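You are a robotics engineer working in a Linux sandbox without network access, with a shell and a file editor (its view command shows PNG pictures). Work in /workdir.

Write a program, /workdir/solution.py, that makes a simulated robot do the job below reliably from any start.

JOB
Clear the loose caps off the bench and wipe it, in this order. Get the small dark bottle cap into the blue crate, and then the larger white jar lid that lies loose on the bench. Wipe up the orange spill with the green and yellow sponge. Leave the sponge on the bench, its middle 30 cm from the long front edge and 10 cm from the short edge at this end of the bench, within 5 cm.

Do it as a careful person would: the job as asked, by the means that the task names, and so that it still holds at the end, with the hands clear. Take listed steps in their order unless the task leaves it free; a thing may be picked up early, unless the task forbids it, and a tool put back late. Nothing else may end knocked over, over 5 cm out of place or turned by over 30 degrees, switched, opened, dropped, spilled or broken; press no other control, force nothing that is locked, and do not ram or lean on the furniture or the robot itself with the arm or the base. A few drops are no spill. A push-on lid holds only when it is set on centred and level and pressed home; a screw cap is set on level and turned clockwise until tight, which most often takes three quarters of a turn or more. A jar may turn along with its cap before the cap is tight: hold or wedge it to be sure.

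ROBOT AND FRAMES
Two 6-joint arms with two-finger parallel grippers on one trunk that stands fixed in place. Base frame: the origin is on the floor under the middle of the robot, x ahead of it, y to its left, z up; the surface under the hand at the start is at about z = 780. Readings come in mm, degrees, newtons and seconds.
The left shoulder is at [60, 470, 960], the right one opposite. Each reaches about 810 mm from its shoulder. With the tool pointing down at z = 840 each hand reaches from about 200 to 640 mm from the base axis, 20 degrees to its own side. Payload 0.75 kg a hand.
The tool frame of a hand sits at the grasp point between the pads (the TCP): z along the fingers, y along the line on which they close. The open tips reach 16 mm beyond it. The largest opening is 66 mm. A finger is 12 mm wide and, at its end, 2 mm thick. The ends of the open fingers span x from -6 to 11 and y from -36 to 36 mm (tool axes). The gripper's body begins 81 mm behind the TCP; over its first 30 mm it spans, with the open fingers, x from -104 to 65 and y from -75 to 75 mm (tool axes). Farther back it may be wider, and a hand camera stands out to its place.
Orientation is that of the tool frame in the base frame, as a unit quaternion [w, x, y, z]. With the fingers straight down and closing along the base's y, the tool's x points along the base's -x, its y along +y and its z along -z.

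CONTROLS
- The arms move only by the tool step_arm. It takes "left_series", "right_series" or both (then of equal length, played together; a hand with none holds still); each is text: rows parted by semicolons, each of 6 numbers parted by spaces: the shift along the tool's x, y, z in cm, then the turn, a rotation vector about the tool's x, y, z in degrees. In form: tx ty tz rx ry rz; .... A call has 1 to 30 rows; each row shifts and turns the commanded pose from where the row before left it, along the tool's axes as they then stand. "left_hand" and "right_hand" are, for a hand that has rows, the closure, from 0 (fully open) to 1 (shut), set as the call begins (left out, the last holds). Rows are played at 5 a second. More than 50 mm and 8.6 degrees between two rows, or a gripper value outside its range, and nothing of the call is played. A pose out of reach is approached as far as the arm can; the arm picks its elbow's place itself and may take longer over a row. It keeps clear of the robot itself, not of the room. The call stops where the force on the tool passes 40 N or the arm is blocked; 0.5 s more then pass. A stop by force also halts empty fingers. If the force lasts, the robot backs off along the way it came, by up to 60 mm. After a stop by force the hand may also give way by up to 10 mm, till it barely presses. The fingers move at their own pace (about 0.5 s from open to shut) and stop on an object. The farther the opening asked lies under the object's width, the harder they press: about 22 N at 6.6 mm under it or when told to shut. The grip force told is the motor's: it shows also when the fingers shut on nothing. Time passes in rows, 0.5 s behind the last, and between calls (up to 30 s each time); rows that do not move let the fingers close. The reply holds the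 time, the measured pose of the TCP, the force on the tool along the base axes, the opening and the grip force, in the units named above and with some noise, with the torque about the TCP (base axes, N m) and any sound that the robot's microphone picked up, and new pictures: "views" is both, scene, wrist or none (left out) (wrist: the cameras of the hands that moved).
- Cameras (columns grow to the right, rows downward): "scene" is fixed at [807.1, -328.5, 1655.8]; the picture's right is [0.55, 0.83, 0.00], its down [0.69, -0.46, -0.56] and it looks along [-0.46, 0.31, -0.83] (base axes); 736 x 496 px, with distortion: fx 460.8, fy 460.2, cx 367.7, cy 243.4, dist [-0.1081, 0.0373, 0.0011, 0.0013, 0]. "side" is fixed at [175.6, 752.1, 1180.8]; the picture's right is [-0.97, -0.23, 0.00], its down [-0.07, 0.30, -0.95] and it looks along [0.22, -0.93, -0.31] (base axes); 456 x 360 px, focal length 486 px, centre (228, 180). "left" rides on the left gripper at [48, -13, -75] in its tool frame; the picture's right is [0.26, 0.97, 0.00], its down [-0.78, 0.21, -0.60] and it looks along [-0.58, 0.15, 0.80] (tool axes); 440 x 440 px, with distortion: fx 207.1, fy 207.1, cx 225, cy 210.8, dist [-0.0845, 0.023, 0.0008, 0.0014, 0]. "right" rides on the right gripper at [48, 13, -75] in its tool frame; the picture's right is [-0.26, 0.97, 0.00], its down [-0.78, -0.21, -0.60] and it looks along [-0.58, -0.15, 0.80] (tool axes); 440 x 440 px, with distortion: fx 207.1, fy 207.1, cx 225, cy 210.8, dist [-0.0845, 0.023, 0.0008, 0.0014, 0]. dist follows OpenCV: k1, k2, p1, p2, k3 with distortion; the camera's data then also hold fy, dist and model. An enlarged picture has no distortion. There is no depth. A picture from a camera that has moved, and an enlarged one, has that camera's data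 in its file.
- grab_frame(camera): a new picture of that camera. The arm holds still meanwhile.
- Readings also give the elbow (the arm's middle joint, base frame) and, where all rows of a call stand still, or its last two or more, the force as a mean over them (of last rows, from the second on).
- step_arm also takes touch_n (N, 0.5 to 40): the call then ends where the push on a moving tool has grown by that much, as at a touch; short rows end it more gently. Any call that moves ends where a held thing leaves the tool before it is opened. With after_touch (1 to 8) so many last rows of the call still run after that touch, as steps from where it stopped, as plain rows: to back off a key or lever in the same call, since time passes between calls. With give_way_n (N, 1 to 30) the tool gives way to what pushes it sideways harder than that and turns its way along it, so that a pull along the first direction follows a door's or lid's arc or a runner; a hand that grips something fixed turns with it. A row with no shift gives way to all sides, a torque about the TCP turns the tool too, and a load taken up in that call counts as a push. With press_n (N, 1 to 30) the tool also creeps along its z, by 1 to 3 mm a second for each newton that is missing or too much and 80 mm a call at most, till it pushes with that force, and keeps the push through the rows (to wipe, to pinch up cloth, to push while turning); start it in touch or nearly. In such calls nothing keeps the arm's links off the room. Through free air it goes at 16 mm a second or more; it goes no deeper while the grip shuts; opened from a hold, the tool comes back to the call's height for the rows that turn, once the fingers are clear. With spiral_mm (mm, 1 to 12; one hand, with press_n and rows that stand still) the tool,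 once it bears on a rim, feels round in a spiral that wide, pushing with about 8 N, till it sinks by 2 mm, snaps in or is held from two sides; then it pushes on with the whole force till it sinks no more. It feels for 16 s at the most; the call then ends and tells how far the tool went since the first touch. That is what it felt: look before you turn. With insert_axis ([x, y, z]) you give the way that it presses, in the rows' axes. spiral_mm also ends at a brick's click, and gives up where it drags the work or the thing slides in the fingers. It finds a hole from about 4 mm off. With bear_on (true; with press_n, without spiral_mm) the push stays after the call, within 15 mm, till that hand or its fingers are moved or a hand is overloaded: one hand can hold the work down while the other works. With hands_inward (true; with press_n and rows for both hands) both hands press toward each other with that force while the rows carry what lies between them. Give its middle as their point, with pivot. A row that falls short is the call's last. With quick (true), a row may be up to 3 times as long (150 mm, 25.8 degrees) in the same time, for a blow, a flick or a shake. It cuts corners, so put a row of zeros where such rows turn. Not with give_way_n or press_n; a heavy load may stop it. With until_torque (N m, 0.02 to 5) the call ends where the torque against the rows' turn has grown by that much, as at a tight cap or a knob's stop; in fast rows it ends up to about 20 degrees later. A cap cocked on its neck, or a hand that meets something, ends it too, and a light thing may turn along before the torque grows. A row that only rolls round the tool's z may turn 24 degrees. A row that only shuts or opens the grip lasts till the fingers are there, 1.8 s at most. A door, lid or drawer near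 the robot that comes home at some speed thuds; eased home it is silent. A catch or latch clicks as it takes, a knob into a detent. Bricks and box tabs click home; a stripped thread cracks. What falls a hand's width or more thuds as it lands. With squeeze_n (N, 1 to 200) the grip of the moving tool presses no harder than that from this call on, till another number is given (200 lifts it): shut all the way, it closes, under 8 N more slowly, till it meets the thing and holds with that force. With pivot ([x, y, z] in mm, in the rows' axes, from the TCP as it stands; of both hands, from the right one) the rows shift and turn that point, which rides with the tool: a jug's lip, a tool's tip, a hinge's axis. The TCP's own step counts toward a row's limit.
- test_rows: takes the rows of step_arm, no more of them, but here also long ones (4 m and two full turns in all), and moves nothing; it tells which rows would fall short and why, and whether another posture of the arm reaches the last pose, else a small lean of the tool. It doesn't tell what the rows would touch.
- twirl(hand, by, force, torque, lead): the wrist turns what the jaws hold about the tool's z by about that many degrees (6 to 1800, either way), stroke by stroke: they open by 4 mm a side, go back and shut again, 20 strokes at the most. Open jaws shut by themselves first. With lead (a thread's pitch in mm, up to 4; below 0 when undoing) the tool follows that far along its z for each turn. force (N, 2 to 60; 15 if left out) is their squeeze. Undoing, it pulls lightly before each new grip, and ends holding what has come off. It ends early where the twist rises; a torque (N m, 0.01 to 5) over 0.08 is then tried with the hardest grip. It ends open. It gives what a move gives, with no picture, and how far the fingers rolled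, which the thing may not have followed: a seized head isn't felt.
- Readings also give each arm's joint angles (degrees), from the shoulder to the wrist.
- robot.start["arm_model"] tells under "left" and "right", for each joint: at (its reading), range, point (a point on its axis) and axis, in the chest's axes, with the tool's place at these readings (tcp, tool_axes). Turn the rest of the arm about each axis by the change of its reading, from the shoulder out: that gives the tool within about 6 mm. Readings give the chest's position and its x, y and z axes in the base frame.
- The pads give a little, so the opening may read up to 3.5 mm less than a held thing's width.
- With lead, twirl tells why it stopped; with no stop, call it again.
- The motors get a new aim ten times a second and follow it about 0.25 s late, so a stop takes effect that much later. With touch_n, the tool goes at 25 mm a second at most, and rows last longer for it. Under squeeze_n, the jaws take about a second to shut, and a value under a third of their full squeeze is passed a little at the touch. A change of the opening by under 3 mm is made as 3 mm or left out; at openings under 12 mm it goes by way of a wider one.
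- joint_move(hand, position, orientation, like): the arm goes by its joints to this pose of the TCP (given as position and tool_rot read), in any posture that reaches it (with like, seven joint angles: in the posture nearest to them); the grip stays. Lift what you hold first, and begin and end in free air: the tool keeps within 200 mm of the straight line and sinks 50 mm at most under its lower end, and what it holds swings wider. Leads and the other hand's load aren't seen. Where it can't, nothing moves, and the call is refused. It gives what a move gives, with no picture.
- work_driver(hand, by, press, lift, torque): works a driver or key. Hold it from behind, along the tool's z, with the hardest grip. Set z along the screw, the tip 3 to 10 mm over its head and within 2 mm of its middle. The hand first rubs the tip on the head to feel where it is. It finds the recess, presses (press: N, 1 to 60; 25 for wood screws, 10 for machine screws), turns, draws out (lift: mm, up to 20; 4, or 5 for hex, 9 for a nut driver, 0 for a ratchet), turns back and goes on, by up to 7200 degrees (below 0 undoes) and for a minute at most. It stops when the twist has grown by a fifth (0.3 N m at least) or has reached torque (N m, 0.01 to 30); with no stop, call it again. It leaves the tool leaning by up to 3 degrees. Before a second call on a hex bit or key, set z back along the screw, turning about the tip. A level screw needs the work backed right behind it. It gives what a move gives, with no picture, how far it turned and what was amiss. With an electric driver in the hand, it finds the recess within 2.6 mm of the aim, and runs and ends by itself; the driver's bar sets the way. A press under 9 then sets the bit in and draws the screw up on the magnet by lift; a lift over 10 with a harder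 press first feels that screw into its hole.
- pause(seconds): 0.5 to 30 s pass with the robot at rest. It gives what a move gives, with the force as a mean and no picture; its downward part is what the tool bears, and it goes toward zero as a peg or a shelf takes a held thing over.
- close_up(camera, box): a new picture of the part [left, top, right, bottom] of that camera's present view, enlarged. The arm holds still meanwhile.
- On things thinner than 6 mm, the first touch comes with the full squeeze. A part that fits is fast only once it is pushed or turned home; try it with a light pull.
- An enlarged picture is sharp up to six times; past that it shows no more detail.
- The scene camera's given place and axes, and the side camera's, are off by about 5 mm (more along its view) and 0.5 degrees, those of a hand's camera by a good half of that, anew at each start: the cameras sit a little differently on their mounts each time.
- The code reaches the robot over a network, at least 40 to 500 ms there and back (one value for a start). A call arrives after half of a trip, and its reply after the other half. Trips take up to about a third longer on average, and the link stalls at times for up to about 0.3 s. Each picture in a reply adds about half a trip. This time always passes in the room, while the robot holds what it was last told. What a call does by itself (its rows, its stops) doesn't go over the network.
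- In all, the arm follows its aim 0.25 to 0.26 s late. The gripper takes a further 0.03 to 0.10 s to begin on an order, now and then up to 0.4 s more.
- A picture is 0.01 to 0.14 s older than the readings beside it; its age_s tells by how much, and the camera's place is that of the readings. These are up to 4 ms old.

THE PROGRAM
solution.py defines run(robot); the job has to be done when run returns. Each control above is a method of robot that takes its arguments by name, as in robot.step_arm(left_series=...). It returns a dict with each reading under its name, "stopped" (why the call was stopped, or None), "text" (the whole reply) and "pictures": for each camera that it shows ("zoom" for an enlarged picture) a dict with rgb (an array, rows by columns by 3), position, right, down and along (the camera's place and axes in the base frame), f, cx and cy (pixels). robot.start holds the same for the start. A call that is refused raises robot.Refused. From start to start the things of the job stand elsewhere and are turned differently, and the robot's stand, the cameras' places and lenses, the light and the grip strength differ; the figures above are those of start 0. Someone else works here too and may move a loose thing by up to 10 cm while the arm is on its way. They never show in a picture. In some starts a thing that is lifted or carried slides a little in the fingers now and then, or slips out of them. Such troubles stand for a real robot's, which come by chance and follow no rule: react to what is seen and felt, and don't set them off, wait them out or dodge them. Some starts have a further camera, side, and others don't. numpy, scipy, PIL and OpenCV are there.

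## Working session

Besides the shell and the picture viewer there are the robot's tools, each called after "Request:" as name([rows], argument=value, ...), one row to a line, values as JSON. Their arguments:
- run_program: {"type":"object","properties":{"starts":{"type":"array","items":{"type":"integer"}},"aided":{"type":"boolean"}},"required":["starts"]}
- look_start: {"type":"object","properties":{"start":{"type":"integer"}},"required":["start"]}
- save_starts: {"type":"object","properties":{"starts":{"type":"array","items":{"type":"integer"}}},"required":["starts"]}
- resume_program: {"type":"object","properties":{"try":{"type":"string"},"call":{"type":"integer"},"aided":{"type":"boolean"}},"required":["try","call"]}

Start 0 reads:
t: 0.0
left_position: [315.0, 161.9, 1065.3]
left_tool_rot: [-0.004, 0.001, 1.0, 0.004]
left_contact_force: [-0.2, 0.1, 0.4]
left_moment: [-0.01, -0.06, 0.01]
left_opening: 65.9
left_grip_force: 0.0
left_joint angles: [50.4, 8.5, 0.0, 78.3, 0.0, 94.0, 50.3]
left_elbow: [125.9, 391.1, 1248.0]
right_position: [271.9, -100.1, 1101.6]
right_tool_rot: [-0.003, -0.001, 1.0, -0.004]
right_contact_force: [0.5, 0.7, -0.4]
right_moment: [0.01, 0.02, 0.02]
right_opening: 65.9
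right_grip_force: 0.0
right_joint angles: [60.2, 15.2, 0.0, 61.8, 0.0, 103.6, 60.1]
right_elbow: [127.9, -352.0, 1234.1]
chest position: [0.0, 0.1, 959.9]
chest axes: [[1.0, 0.0, 0.0], [0.0, 1.0, 0.0], [0.0, 0.0, 1.0]]
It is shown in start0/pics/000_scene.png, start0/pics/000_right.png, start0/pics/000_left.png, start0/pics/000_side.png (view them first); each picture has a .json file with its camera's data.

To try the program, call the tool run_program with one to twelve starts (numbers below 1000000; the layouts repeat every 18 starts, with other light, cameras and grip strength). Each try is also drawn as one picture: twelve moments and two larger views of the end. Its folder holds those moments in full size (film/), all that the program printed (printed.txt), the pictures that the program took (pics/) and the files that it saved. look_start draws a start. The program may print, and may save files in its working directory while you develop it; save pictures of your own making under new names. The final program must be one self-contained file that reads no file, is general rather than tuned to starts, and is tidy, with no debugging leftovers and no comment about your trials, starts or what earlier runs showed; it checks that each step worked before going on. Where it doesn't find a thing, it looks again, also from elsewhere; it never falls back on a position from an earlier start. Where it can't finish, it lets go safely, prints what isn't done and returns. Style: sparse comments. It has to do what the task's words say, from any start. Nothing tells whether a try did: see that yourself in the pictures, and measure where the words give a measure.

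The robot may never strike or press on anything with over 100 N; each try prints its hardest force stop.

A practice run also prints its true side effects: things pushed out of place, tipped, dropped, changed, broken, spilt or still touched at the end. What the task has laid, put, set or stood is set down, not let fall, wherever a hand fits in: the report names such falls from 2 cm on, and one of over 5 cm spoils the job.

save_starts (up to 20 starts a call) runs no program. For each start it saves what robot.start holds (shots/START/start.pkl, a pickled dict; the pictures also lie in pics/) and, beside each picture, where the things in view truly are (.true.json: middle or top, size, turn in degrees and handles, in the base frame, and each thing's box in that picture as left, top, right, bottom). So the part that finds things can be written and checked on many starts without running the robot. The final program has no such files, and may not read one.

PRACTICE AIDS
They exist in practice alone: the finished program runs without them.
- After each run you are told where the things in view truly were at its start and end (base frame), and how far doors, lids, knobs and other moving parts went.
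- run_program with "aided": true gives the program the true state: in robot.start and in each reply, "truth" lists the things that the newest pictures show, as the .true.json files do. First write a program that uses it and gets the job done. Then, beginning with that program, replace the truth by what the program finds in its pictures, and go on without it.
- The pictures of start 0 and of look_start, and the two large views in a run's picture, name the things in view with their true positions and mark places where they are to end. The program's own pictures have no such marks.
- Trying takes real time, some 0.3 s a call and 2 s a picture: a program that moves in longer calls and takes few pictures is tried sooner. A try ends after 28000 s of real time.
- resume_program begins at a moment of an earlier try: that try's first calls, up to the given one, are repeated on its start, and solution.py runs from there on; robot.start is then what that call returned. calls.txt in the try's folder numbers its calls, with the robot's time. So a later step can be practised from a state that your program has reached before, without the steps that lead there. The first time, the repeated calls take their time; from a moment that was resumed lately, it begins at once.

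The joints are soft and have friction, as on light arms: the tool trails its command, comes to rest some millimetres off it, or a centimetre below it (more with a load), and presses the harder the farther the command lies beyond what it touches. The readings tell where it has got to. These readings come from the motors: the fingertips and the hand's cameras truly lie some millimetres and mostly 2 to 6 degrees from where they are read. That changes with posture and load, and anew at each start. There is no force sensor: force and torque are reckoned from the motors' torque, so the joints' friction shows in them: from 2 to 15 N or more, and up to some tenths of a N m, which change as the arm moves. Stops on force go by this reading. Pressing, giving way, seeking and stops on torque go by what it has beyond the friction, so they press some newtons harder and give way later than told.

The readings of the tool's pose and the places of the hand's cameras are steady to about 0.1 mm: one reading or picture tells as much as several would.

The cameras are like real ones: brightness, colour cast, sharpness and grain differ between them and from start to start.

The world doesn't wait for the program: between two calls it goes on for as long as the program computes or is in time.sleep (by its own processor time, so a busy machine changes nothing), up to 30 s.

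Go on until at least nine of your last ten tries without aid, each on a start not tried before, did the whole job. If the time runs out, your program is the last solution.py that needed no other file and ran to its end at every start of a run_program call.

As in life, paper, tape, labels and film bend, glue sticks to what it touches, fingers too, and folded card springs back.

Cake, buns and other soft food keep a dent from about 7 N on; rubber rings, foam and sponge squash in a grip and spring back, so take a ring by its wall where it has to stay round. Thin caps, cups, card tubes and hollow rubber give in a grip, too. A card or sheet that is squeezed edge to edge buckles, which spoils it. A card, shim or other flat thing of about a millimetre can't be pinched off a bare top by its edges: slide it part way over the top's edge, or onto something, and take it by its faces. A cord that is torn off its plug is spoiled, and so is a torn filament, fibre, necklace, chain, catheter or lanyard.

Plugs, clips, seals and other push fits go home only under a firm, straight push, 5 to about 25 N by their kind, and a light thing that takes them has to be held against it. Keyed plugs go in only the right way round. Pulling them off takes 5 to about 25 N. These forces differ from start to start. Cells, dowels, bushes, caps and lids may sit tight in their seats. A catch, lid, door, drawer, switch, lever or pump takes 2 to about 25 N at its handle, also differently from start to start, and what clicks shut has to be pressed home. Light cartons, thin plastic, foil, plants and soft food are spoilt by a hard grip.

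```bash
cd /workdir; ls -laR . | head -50; for f in start0/pics/*.json; do echo $f; cat $f; echo; done; nproc; python -V
```

```text
.:
total 16
drwxr-xr-x  4 agent agent 4096 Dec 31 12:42 .
drwxr-xr-x 22 root  root  4096 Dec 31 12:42 ..
drwxr-xr-x  2 agent agent 4096 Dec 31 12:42 pics
drwxr-xr-x  3 agent agent 4096 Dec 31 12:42 start0

./pics:
total 8
drwxr-xr-x 2 agent agent 4096 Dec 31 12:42 .
drwxr-xr-x 4 agent agent 4096 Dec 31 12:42 ..

./start0:
total 12
drwxr-xr-x 3 agent agent 4096 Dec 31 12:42 .
drwxr-xr-x 4 agent agent 4096 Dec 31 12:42 ..
drwxr-xr-x 2 agent agent 4096 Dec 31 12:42 pics

./start0/pics:
total 1304
drwxr-xr-x 2 agent agent   4096 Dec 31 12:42 .
drwxr-xr-x 3 agent agent   4096 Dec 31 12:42 ..
-rw-r--r-- 1 agent agent    272 Jan  1  1970 000_left.json
-rw-r--r-- 1 agent agent 232714 Jan  1  1970 000_left.png
-rw-r--r-- 1 agent agent    274 Jan  1  1970 000_right.json
-rw-r--r-- 1 agent agent 283034 Jan  1  1970 000_right.png
-rw-r--r-- 1 agent agent    272 Jan  1  1970 000_scene.json
-rw-r--r-- 1 agent agent 555404 Jan  1  1970 000_scene.png
-rw-r--r-- 1 agent agent    195 Jan  1  1970 000_side.json
-rw-r--r-- 1 agent agent 231314 Jan  1  1970 000_side.png
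start0/pics/000_left.json
{"position": [267.5, 148.5, 1139.4], "right": [-0.2532, 0.9673, 0.0117], "down": [0.7807, 0.1971, 0.593], "along": [0.5713, 0.1592, -0.8052], "f": 207.1, "cx": 225.0, "cy": 210.8, "fy": 207.1, "dist": [-0.0845, 0.023, 0.0008, 0.0014, 0], "model": "radial", "age_s": 0.034}
start0/pics/000_right.json
{"position": [224.2, -86.5, 1176.5], "right": [0.2561, 0.9666, -0.0093], "down": [0.7787, -0.2006, 0.5945], "along": [0.5728, -0.1595, -0.804], "f": 207.1, "cx": 225.0, "cy": 210.8, "fy": 207.1, "dist": [-0.0845, 0.023, 0.0008, 0.0014, 0], "model": "radial", "age_s": 0.014}
start0/pics/000_scene.json
{"position": [807.1, -328.5, 1655.8], "right": [0.5534, 0.8329, 0.0], "down": [0.6924, -0.46, -0.5558], "along": [-0.4629, 0.3075, -0.8313], "f": 460.8, "cx": 367.7, "cy": 243.4, "fy": 460.2, "dist": [-0.1081, 0.0373, 0.0011, 0.0013, 0], "model": "radial", "age_s": 0.105}
start0/pics/000_side.json
{"position": [175.6, 752.1, 1180.8], "right": [-0.973, -0.2308, 0.0], "down": [-0.0707, 0.2979, -0.952], "along": [0.2197, -0.9263, -0.3062], "f": 485.7, "cx": 228.0, "cy": 180.0, "age_s": 0.108}
2
Python 3.13.15
```

View /workdir/start0/pics/000_scene.png

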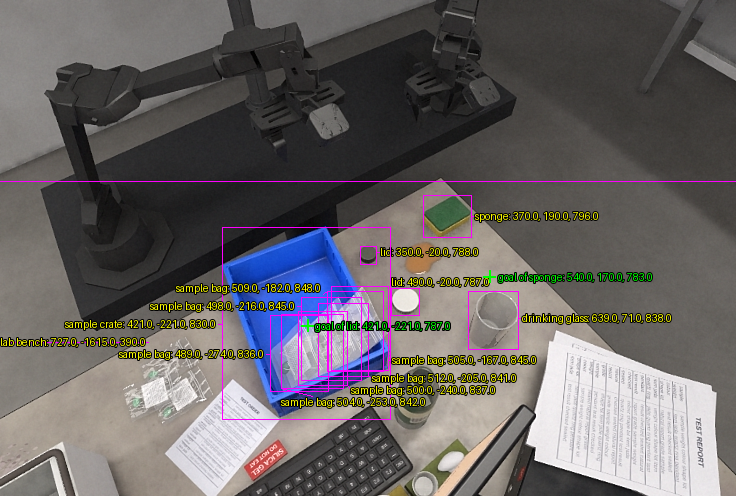

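View /workdir/start0/pics/000_right.png

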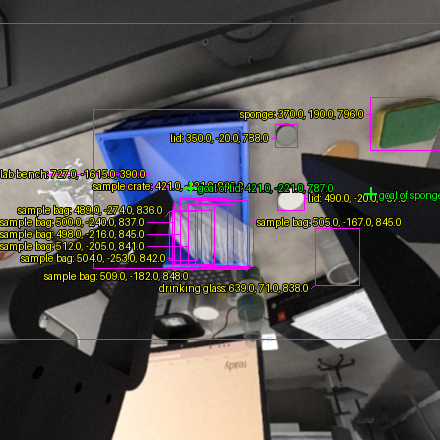

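View /workdir/start0/pics/000_left.png

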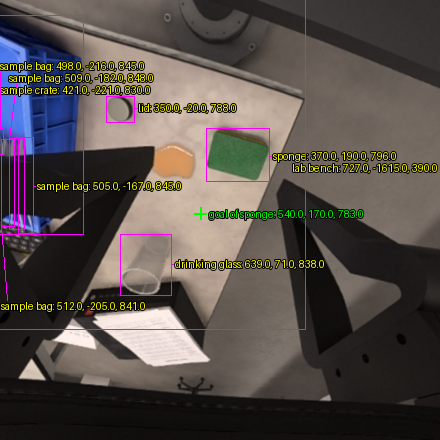

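View /workdir/start0/pics/000_side.png

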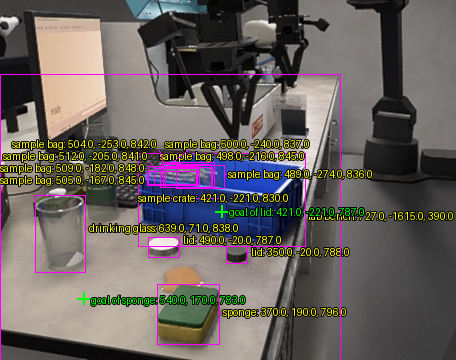

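Request:
save_starts(starts=[0,1,2,3,4,5,6,7,8,9,10,11,12,13,14,15,16,17])

```text
shots/0: start.pkl, pics/000_scene.true.json, pics/000_right.true.json, pics/000_left.true.json, pics/000_side.true.json
shots/1: start.pkl, pics/000_scene.true.json, pics/000_right.true.json, pics/000_left.true.json, pics/000_side.true.json
shots/2: start.pkl, pics/000_scene.true.json, pics/000_right.true.json, pics/000_left.true.json, pics/000_side.true.json
shots/3: start.pkl, pics/000_scene.true.json, pics/000_right.true.json, pics/000_left.true.json, pics/000_side.true.json
shots/4: start.pkl, pics/000_scene.true.json, pics/000_right.true.json, pics/000_left.true.json, pics/000_side.true.json
shots/5: start.pkl, pics/000_scene.true.json, pics/000_right.true.json, pics/000_left.true.json, pics/000_side.true.json
shots/6: start.pkl, pics/000_scene.true.json, pics/000_right.true.json, pics/000_left.true.json, pics/000_side.true.json
shots/7: start.pkl, pics/000_scene.true.json, pics/000_right.true.json, pics/000_left.true.json, pics/000_side.true.json
shots/8: start.pkl, pics/000_scene.true.json, pics/000_right.true.json, pics/000_left.true.json, pics/000_side.true.json
shots/9: start.pkl, pics/000_scene.true.json, pics/000_right.true.json, pics/000_left.true.json, pics/000_side.true.json
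shots/10: start.pkl, pics/000_scene.true.json, pics/000_right.true.json, pics/000_left.true.json, pics/000_side.true.json
shots/11: start.pkl, pics/000_scene.true.json, pics/000_right.true.json, pics/000_left.true.json, pics/000_side.true.json
shots/12: start.pkl, pics/000_scene.true.json, pics/000_right.true.json, pics/000_left.true.json, pics/000_side.true.json
shots/13: start.pkl, pics/000_scene.true.json, pics/000_right.true.json, pics/000_left.true.json, pics/000_side.true.json
shots/14: start.pkl, pics/000_scene.true.json, pics/000_right.true.json, pics/000_left.true.json, pics/000_side.true.json
shots/15: start.pkl, pics/000_scene.true.json, pics/000_right.true.json, pics/000_left.true.json, pics/000_side.true.json
shots/16: start.pkl, pics/000_scene.true.json, pics/000_right.true.json, pics/000_left.true.json, pics/000_side.true.json
shots/17: start.pkl, pics/000_scene.true.json, pics/000_right.true.json, pics/000_left.true.json, pics/000_side.true.json
```

```bash
cd /workdir; ls -R shots | head -40; cat shots/0/pics/*scene.true.json
```

```text
shots:
0
1
10
11
12
13
14
15
16
17
2
3
4
5
6
7
8
9

shots/0:
pics
start.pkl

shots/0/pics:
000_left.json
000_left.png
000_left.true.json
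000_right.json
000_right.png
000_right.true.json
000_scene.json
000_scene.png
000_scene.true.json
000_side.json
000_side.png
000_side.true.json

shots/1:
pics
{"time_s": 0.0, "things": [{"name": "lid", "centre": [350.0, -20.0, 788.0], "size": [38.0, 38.0, 16.0], "yaw": -90.0, "tilt": 0, "foot_top_z": [780.0, 796.0], "box": [360, 246, 376, 264]}, {"name": "sample crate", "centre": [421.0, -221.0, 830.0], "size": [225.0, 300.0, 100.0], "yaw": -99.0, "tilt": 0, "foot_top_z": [780.0, 880.0], "box": [222, 227, 390, 419]}, {"name": "lid", "centre": [490.0, -20.0, 787.0], "size": [56.0, 56.0, 15.0], "yaw": -90.0, "tilt": 0, "foot_top_z": [780.0, 795.0], "box": [391, 288, 419, 315]}, {"name": "sponge", "centre": [370.0, 190.0, 796.0], "corners": [[400.0, 145.0, 783.0], [400.0, 235.0, 783.0], [340.0, 235.0, 783.0], [340.0, 145.0, 809.0]], "top_z": 812.0, "box": [423, 195, 471, 237]}, {"name": "lab bench", "centre": [727.0, -1615.0, 390.0], "size": [3770.0, 966.0, 780.0], "yaw": -90.0, "tilt": 0, "foot_top_z": [0.0, 780.0], "box": [-9, 181, 747, 498]}, {"name": "sample bag", "centre": [505.0, -167.0, 845.0], "size": [104.0, 152.0, 12.0], "yaw": -9.0, "tilt": 48, "foot_top_z": [784.0, 905.0], "box": [331, 286, 388, 370]}, {"name": "sample bag", "centre": [509.0, -182.0, 848.0], "size": [100.0, 160.0, 12.0], "yaw": -9.0, "tilt": 48, "foot_top_z": [784.0, 911.0], "box": [327, 291, 383, 371]}, {"name": "sample bag", "centre": [498.0, -216.0, 845.0], "size": [104.0, 152.0, 12.0], "yaw": -9.0, "tilt": 48, "foot_top_z": [784.0, 905.0], "box": [301, 297, 361, 380]}, {"name": "sample bag", "centre": [512.0, -205.0, 841.0], "size": [96.0, 142.0, 12.0], "yaw": -9.0, "tilt": 48, "foot_top_z": [784.0, 898.0], "box": [318, 303, 368, 376]}, {"name": "sample bag", "centre": [500.0, -240.0, 837.0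], "size": [100.0, 132.0, 12.0], "yaw": -9.0, "tilt": 48, "foot_top_z": [784.0, 890.0], "box": [298, 311, 347, 385]}, {"name": "sample bag", "centre": [504.0, -253.0, 842.0], "size": [96.0, 146.0, 12.0], "yaw": -9.0, "tilt": 48, "foot_top_z": [784.0, 901.0], "box": [281, 314, 343, 388]}, {"name": "sample bag", "centre": [489.0, -274.0, 836.0], "size": [104.0, 128.0, 12.0], "yaw": -9.0, "tilt": 48, "foot_top_z": [784.0, 887.0], "box": [270, 315, 328, 391]}, {"name": "drinking glass", "centre": [639.0, 71.0, 838.0], "size": [78.0, 76.0, 115.0], "yaw": -90.0, "tilt": 0, "foot_top_z": [780.0, 895.0], "box": [468, 291, 518, 349]}]}
```

```bash
cd /workdir; cat > summ.py <<'E'
import json,pickle,sys,glob
for s in range(18):
    seen={}
    for f in sorted(glob.glob(f'shots/{s}/pics/*.true.json')):
        for t in json.load(open(f))['things']:
            seen[(t['name'],tuple(t['centre']))]=t
    st=pickle.load(open(f'shots/{s}/start.pkl','rb'))
    print('==',s,st['left_position'],st['right_position'],st['pictures']['scene']['position'],st['chest position'])
    for k,t in sorted(seen.items()):
        if t['name']=='sample bag':continue
        print('   ',t['name'],t['centre'],t.get('size'),t.get('yaw'),t.get('corners',''),t.get('top_z',''))
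print(st.keys()); print(st['arm_model']); print({k:v for k,v in st['pictures']['left'].items() if k!='rgb'}); print(st['text'])
E
python summ.py
python -c "
from PIL import Image
for k in range(3):
    M=Image.new('RGB',(736*2,496*3))
    for i in range(6):
        M.paste(Image.open(f'shots/{k*6+i}/pics/000_scene.png'),(736*(i%2),496*(i//2)))
    M.save(f'pics/m{k}.png')
"
```

```text
== 0 [315.0, 161.9, 1065.3] [271.9, -100.1, 1101.6] [ 807.1 -328.5 1655.8] [0.0, 0.1, 959.9]
    drinking glass [639.0, 71.0, 838.0] [78.0, 76.0, 115.0] -90.0  
    lab bench [727.0, -1615.0, 390.0] [3770.0, 966.0, 780.0] -90.0  
    lid [350.0, -20.0, 788.0] [38.0, 38.0, 16.0] -90.0  
    lid [490.0, -20.0, 787.0] [56.0, 56.0, 15.0] -90.0  
    sample crate [421.0, -221.0, 830.0] [225.0, 300.0, 100.0] -99.0  
    sponge [370.0, 190.0, 796.0] None None [[400.0, 145.0, 783.0], [400.0, 235.0, 783.0], [340.0, 235.0, 783.0], [340.0, 145.0, 809.0]] 812.0
== 1 [307.6, 176.0, 1065.5] [277.7, -84.0, 1096.9] [ 608.8 -611.6 1586.9] [0.1, 0.0, 960.0]
    drinking glass [639.0, 71.0, 838.0] [78.0, 76.0, 115.0] -90.0  
    lab bench [727.0, -1615.0, 390.0] [3770.0, 966.0, 780.0] -90.0  
    lid [350.0, -20.0, 788.0] [38.0, 38.0, 16.0] -90.0  
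    lid [490.0, -20.0, 787.0] [56.0, 56.0, 15.0] -90.0  
    sample crate [421.0, -221.0, 830.0] [225.0, 300.0, 100.0] -99.0  
    sponge [387.0, 220.0, 796.0] None None [[422.0, 179.0, 783.0], [411.0, 268.0, 783.0], [352.0, 261.0, 783.0], [363.0, 172.0, 797.0]] 812.0
== 2 [312.8, 167.7, 1066.0] [277.0, -84.3, 1066.1] [ 984.6    7.8 1597. ] [-0.0, 0.1, 960.0]
    lab bench [777.0, -1615.0, 390.0] [3770.0, 966.0, 780.0] -90.0  
    lid [400.0, -20.0, 788.0] [38.0, 38.0, 16.0] -90.0  
    lid [540.0, -20.0, 787.0] [56.0, 56.0, 15.0] -90.0  
    sample crate [481.0, -193.0, 830.0] [225.0, 300.0, 100.0] -96.0  
    sponge [435.0, 200.0, 796.0] None None [[465.0, 155.0, 783.0], [465.0, 245.0, 783.0], [405.0, 245.0, 783.0], [405.0, 155.0, 809.0]] 812.0
== 3 [356.5, 219.5, 1066.7] [267.7, -110.4, 1102.6] [ 959.1  119.1 1528.4] [-0.1, 0.0, 960.2]
    drinking glass [639.0, 71.0, 838.0] [78.0, 76.0, 115.0] -90.0  
    lab bench [727.0, -1615.0, 390.0] [3770.0, 966.0, 780.0] -90.0  
    lid [350.0, -20.0, 788.0] [38.0, 38.0, 16.0] -90.0  
    lid [490.0, -20.0, 787.0] [56.0, 56.0, 15.0] -90.0  
    sample crate [415.0, -209.0, 830.0] [225.0, 300.0, 100.0] 91.0  
    sponge [381.0, 212.0, 796.0] None None [[428.0, 238.0, 783.0], [339.0, 245.0, 783.0], [334.0, 186.0, 783.0], [423.0, 178.0, 797.0]] 812.0
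== 4 [268.0, 112.7, 1093.6] [266.8, -114.1, 1066.4] [ 642.9 -480.8 1688.7] [0.2, -0.0, 959.9]
    lab bench [727.0, -1665.0, 390.0] [3770.0, 966.0, 780.0] -90.0  
    lid [350.0, -70.0, 788.0] [38.0, 38.0, 16.0] -90.0  
    lid [490.0, -70.0, 787.0] [56.0, 56.0, 15.0] -90.0  
    sample crate [392.0, -259.0, 830.0] [225.0, 300.0, 100.0] 75.0  
    sponge [421.0, 154.0, 796.0] None None [[467.0, 126.0, 783.0], [464.0, 186.0, 783.0], [375.0, 182.0, 809.0], [378.0, 122.0, 783.0]] 812.0
== 5 [271.7, 102.9, 1064.6] [267.0, -113.4, 1065.4] [ 994.1  176.9 1423.8] [-0.0, -0.0, 960.0]
    drink bottle [647.0, -116.0, 892.0] [64.0, 64.0, 225.0] -161.0  
    drinking glass [639.0, 71.0, 838.0] [78.0, 76.0, 115.0] -90.0  
    lab bench [727.0, -1615.0, 390.0] [3770.0, 966.0, 780.0] -90.0  
    lid [350.0, -20.0, 788.0] [38.0, 38.0, 16.0] -90.0  
    lid [490.0, -20.0, 787.0] [56.0, 56.0, 15.0] -90.0  
    sample crate [421.0, -221.0, 830.0] [225.0, 300.0, 100.0] -99.0  
    sponge [304.0, 104.0, 796.0] None None [[352.0, 80.0, 783.0], [345.0, 139.0, 783.0], [256.0, 129.0, 797.0], [263.0, 69.0, 783.0]] 812.0
== 6 [298.3, 191.7, 1092.2] [280.9, -72.7, 1065.7] [1122.   104.2 1408.3] [0.0, -0.0, 960.0]
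    lab bench [777.0, -1615.0, 390.0] [3770.0, 966.0, 780.0] -90.0  
    lid [400.0, -20.0, 788.0] [38.0, 38.0, 16.0] -90.0  
    lid [540.0, -20.0, 787.0] [56.0, 56.0, 15.0] -90.0  
    sample crate [475.0, -219.0, 830.0] [225.0, 300.0, 100.0] -90.0  
    sponge [480.0, 228.0, 796.0] None None [[513.0, 185.0, 783.0], [507.0, 275.0, 797.0], [447.0, 271.0, 783.0], [453.0, 181.0, 783.0]] 812.0
== 7 [266.8, 113.7, 1098.1] [322.4, -147.3, 1065.1] [ 975.    40.2 1531.4] [0.0, -0.1, 960.0]
    drink bottle [588.0, -80.0, 892.0] [64.0, 64.0, 225.0] -124.0  
    drinking glass [639.0, 21.0, 838.0] [78.0, 76.0, 115.0] -90.0  
    lab bench [727.0, -1665.0, 390.0] [3770.0, 966.0, 780.0] -90.0  
    lid [350.0, -70.0, 788.0] [38.0, 38.0, 16.0] -90.0  
    lid [490.0, -70.0, 787.0] [56.0, 56.0, 15.0] -90.0  
    sample crate [421.0, -271.0, 830.0] [225.0, 300.0, 100.0] -99.0  
    sponge [443.0, 136.0, 796.0] None None [[488.0, 106.0, 809.0], [488.0, 165.0, 783.0], [398.0, 166.0, 783.0], [398.0, 106.0, 797.0]] 812.0
== 8 [321.6, 148.7, 1064.4] [280.6, -72.8, 1065.0] [1096.5  211.4 1875.7] [-0.0, 0.1, 960.0]
    drink bottle [636.0, -121.0, 892.0] [64.0, 64.0, 225.0] 173.0  
    drinking glass [639.0, 71.0, 838.0] [78.0, 76.0, 115.0] -90.0  
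    lab bench [727.0, -1615.0, 390.0] [3770.0, 966.0, 780.0] -90.0  
    lid [350.0, -20.0, 788.0] [38.0, 38.0, 16.0] -90.0  
    lid [490.0, -20.0, 787.0] [56.0, 56.0, 15.0] -90.0  
    sample crate [421.0, -221.0, 830.0] [225.0, 300.0, 100.0] -99.0  
    sponge [447.0, 179.0, 796.0] None None [[494.0, 205.0, 783.0], [405.0, 213.0, 797.0], [400.0, 153.0, 783.0], [489.0, 145.0, 783.0]] 812.0
== 9 [319.8, 152.8, 1066.2] [278.3, -80.3, 1065.1] [ 903.4 -132.6 1584.9] [0.0, 0.0, 960.0]
    drink bottle [658.0, -47.0, 892.0] [64.0, 64.0, 225.0] -148.0  
    drinking glass [639.0, 71.0, 838.0] [78.0, 76.0, 115.0] -90.0  
    lab bench [727.0, -1615.0, 390.0] [3770.0, 966.0, 780.0] -90.0  
    lid [350.0, -20.0, 788.0] [38.0, 38.0, 16.0] -90.0  
    lid [490.0, -20.0, 787.0] [56.0, 56.0, 15.0] -90.0  
    sample crate [404.0, -201.0, 830.0] [225.0, 300.0, 100.0] -84.0  
    sponge [363.0, 175.0, 796.0] None None [[408.0, 145.0, 809.0], [408.0, 205.0, 783.0], [318.0, 205.0, 783.0], [318.0, 145.0, 783.0]] 812.0
== 10 [337.9, 247.9, 1101.8] [287.9, -34.2, 1064.7] [ 980.6  -17.5 1506.9] [-0.1, 0.0, 960.0]
    drink bottle [604.0, -64.0, 892.0] [64.0, 64.0, 225.0] -165.0  
    drinking glass [639.0, 121.0, 838.0] [78.0, 76.0, 115.0] -90.0  
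    lab bench [727.0, -1565.0, 390.0] [3770.0, 966.0, 780.0] -90.0  
    lid [350.0, 30.0, 788.0] [38.0, 38.0, 16.0] -90.0  
    lid [490.0, 30.0, 787.0] [56.0, 56.0, 15.0] -90.0  
    sample crate [389.0, -164.0, 830.0] [225.0, 300.0, 100.0] 83.0  
    sponge [334.0, 231.0, 796.0] None None [[363.0, 185.0, 797.0], [365.0, 275.0, 783.0], [305.0, 276.0, 797.0], [303.0, 187.0, 809.0]] 812.0
== 11 [267.5, 113.0, 1093.4] [267.8, -110.5, 1065.4] [ 967.5  314.9 1432.2] [-0.0, 0.1, 960.1]
    drink bottle [607.0, -27.0, 892.0] [64.0, 64.0, 225.0] 149.0  
    lab bench [727.0, -1615.0, 390.0] [3770.0, 966.0, 780.0] -90.0  
    lid [350.0, -20.0, 788.0] [38.0, 38.0, 16.0] -90.0  
    lid [490.0, -20.0, 787.0] [56.0, 56.0, 15.0] -90.0  
    sample crate [421.0, -221.0, 830.0] [225.0, 300.0, 100.0] -99.0  
    sponge [476.0, 187.0, 796.0] None None [[508.0, 230.0, 797.0], [448.0, 233.0, 783.0], [444.0, 143.0, 783.0], [504.0, 141.0, 783.0]] 812.0
== 12 [300.2, 188.3, 1093.2] [285.8, -48.8, 1064.9] [ 924.9 -155.2 1508.1] [-0.0, 0.1, 959.9]
    drink bottle [644.0, -19.0, 892.0] [64.0, 64.0, 225.0] 123.0  
    drinking glass [639.0, 121.0, 838.0] [78.0, 76.0, 115.0] -90.0  
    lab bench [727.0, -1565.0, 390.0] [3770.0, 966.0, 780.0] -90.0  
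    lid [350.0, 30.0, 788.0] [38.0, 38.0, 16.0] -90.0  
    lid [490.0, 30.0, 787.0] [56.0, 56.0, 15.0] -90.0  
    sample crate [372.0, -132.0, 830.0] [225.0, 300.0, 100.0] 90.0  
    sponge [425.0, 282.0, 796.0] None None [[472.0, 255.0, 783.0], [468.0, 315.0, 783.0], [378.0, 309.0, 797.0], [383.0, 249.0, 783.0]] 812.0
== 13 [330.4, 256.9, 1066.9] [276.2, -88.6, 1065.8] [1.0201e+03 1.3000e+00 1.5354e+03] [-0.1, -0.1, 960.1]
    drink bottle [669.0, 24.0, 892.0] [64.0, 64.0, 225.0] -71.0  
    lab bench [777.0, -1565.0, 390.0] [3770.0, 966.0, 780.0] -90.0  
    lid [400.0, 30.0, 788.0] [38.0, 38.0, 16.0] -90.0  
    lid [540.0, 30.0, 787.0] [56.0, 56.0, 15.0] -90.0  
    sample crate [439.0, -158.0, 830.0] [225.0, 300.0, 100.0] 99.0  
    sponge [508.0, 248.0, 796.0] None None [[538.0, 203.0, 797.0], [538.0, 292.0, 809.0], [479.0, 293.0, 783.0], [478.0, 203.0, 783.0]] 812.0
== 14 [268.1, 232.2, 1170.4] [286.4, -45.7, 1065.0] [ 433.9  760.9 1413.4] [-0.1, 0.1, 960.2]
    lab bench [727.0, -1565.0, 390.0] [3770.0, 966.0, 780.0] -90.0  
    lid [350.0, 30.0, 788.0] [38.0, 38.0, 16.0] -90.0  
    lid [490.0, 30.0, 787.0] [56.0, 56.0, 15.0] -90.0  
    sample crate [407.0, -145.0, 830.0] [225.0, 300.0, 100.0] 95.0  
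    sponge [306.0, 285.0, 796.0] None None [[353.0, 312.0, 783.0], [263.0, 318.0, 783.0], [259.0, 258.0, 797.0], [349.0, 252.0, 809.0]] 812.0
== 15 [312.4, 167.9, 1065.2] [282.6, -64.6, 1096.3] [ 930.9 -320.4 1523.3] [0.0, 0.1, 960.0]
    drink bottle [669.0, 6.0, 892.0] [64.0, 64.0, 225.0] 119.0  
    drinking glass [639.0, 121.0, 838.0] [78.0, 76.0, 115.0] -90.0  
    lab bench [727.0, -1565.0, 390.0] [3770.0, 966.0, 780.0] -90.0  
    lid [350.0, 30.0, 788.0] [38.0, 38.0, 16.0] -90.0  
    lid [490.0, 30.0, 787.0] [56.0, 56.0, 15.0] -90.0  
    sample crate [421.0, -171.0, 830.0] [225.0, 300.0, 100.0] -99.0  
    sponge [483.0, 242.0, 796.0] None None [[517.0, 284.0, 783.0], [458.0, 290.0, 783.0], [449.0, 201.0, 797.0], [508.0, 194.0, 783.0]] 812.0
== 16 [316.8, 158.3, 1065.7] [277.2, -84.6, 1065.3] [ 653.9  338.3 1646. ] [0.0, -0.1, 960.0]
    drink bottle [650.0, -126.0, 892.0] [64.0, 64.0, 225.0] 160.0  
    drinking glass [639.0, 71.0, 838.0] [78.0, 76.0, 115.0] -90.0  
    lab bench [727.0, -1615.0, 390.0] [3770.0, 966.0, 780.0] -90.0  
    lid [350.0, -20.0, 788.0] [38.0, 38.0, 16.0] -90.0  
    lid [490.0, -20.0, 787.0] [56.0, 56.0, 15.0] -90.0  
    sample crate [405.0, -192.0, 830.0] [225.0, 300.0, 100.0] -95.0  
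    sponge [337.0, 178.0, 796.0] None None [[385.0, 153.0, 809.0], [379.0, 212.0, 783.0], [289.0, 203.0, 783.0], [295.0, 144.0, 783.0]] 812.0
== 17 [321.4, 149.0, 1065.8] [280.7, -72.3, 1065.6] [1040.8  633.  1662.3] [0.0, -0.2, 960.1]
    drink bottle [663.0, -42.0, 892.0] [64.0, 64.0, 225.0] -153.0  
    drinking glass [639.0, 71.0, 838.0] [78.0, 76.0, 115.0] -90.0  
    lab bench [727.0, -1615.0, 390.0] [3770.0, 966.0, 780.0] -90.0  
    lid [350.0, -20.0, 788.0] [38.0, 38.0, 16.0] -90.0  
    lid [490.0, -20.0, 787.0] [56.0, 56.0, 15.0] -90.0  
    sample crate [384.0, -205.0, 830.0] [225.0, 300.0, 100.0] 83.0  
    sponge [299.0, 221.0, 796.0] None None [[347.0, 196.0, 783.0], [341.0, 255.0, 783.0], [252.0, 246.0, 809.0], [257.0, 187.0, 783.0]] 812.0
dict_keys(['stopped', 'text', 't', 'left_position', 'left_tool_rot', 'left_contact_force', 'left_moment', 'left_opening', 'left_grip_force', 'left_joint angles', 'left_elbow', 'right_position', 'right_tool_rot', 'right_contact_force', 'right_moment', 'right_opening', 'right_grip_force', 'right_joint angles', 'right_elbow', 'chest position', 'chest axes', 'pictures', 'arm_model'])
{'left': {'at': [50.82, 11.29, 0.0, 74.29, 0.05, 95.16, 50.73], 'range': [[-175.0, 175.0], [-104.0, 70.0], [0.0, 0.0], [2.0, 178.0], [-175.0, 175.0], [-105.0, 126.0], [-175.0, 175.0]], 'point': [[60.0, 470.0, -48.0], [60.0, 470.0, 0.0], [60.0, 470.0, 0.0], [134.0, 379.2, 282.5], [260.0, 224.6, 298.0], [322.9, 147.4, 305.7], [322.0, 148.4, 200.9]], 'axis': [[0.0, 0.0, -1.0], [0.7752, 0.6318, 0.0], [0.0, 0.0, 0.0], [0.7752, 0.6318, 0.0], [-0.6299, 0.7729, -0.0771], [0.7752, 0.6317, -0.0008], [0.0088, -0.0095, 0.9999]], 'slides': [False, False, False, False, False, False, False], 'tcp': [321.3, 149.3, 105.9], 'tool_axes': [[-1.0, 0.0008, 0.008], [0.0009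, 1.0, 0.0095], [-0.008, 0.0095, -0.9999]]}, 'right': {'at': [60.99, 20.45, 0.0, 60.9, 0.05, 99.34, 60.91], 'range': [[-175.0, 175.0], [-104.0, 70.0], [0.0, 0.0], [2.0, 178.0], [-175.0, 175.0], [-105.0, 126.0], [-175.0, 175.0]], 'point': [[60.0, -470.0, -48.1], [60.0, -470.0, 0.0], [60.0, -470.0, 0.0], [137.9, -329.5, 260.3], [233.8, -156.6, 290.3], [281.8, -70.2, 305.4], [281.1, -71.2, 200.6]], 'axis': [[0.0, 0.0, 1.0], [-0.8745, 0.485, 0.0], [0.0, 0.0, 0.0], [-0.8745, 0.485, 0.0], [0.4795, 0.8646, 0.1503], [-0.8746, 0.4849, 0.0008], [-0.0066, -0.0102, -0.9999]], 'slides': [False, False, False, False, False, False, False], 'tcp': [280.5, -72.2, 105.6], 'tool_axes': [[-1.0, -0.0006, 0.0058], [-0.0007, 0.9999, -0.0102], [-0.0058, -0.0102, -0.9999]]}}
{'position': array([ 274. ,  135.8, 1139.8]), 'right': array([-0.2557,  0.9667,  0.0119]), 'down': array([0.781 , 0.1993, 0.592 ]), 'along': array([ 0.5698,  0.1606, -0.8059]), 'f': 207.1, 'cx': 225.0, 'cy': 210.8, 'fy': 207.1, 'dist': array([-0.0845,  0.023 ,  0.0008,  0.0014,  0.    ]), 'model': 'radial', 'age_s': 0.113}
t: 0.0
left_position: [321.4, 149.0, 1065.8]
left_tool_rot: [-0.004, 0.001, 1.0, 0.004]
left_contact_force: [-0.5, -0.3, -0.4]
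left_moment: [0.04, 0.01, -0.01]
left_opening: 66.0
left_grip_force: 0.0
left_joint angles: [50.8, 11.3, 0.0, 74.3, 0.0, 95.2, 50.7]
left_elbow: [134.0, 379.0, 1242.9]
right_position: [280.7, -72.3, 1065.6]
right_tool_rot: [-0.002, 0.0, 1.0, -0.005]
right_contact_force: [0.0, 0.3, 0.5]
right_moment: [-0.05, -0.01, 0.0]
right_opening: 66.0
right_grip_force: 0.1
right_joint angles: [61.0, 20.5, 0.0, 60.9, 0.0, 99.3, 60.9]
right_elbow: [137.9, -330.0, 1219.9]
chest position: [0.0, -0.2, 960.1]
chest axes: [[1.0, -0.0002, 0.0], [0.0002, 1.0, 0.0], [0.0, 0.0, 1.0]]
```

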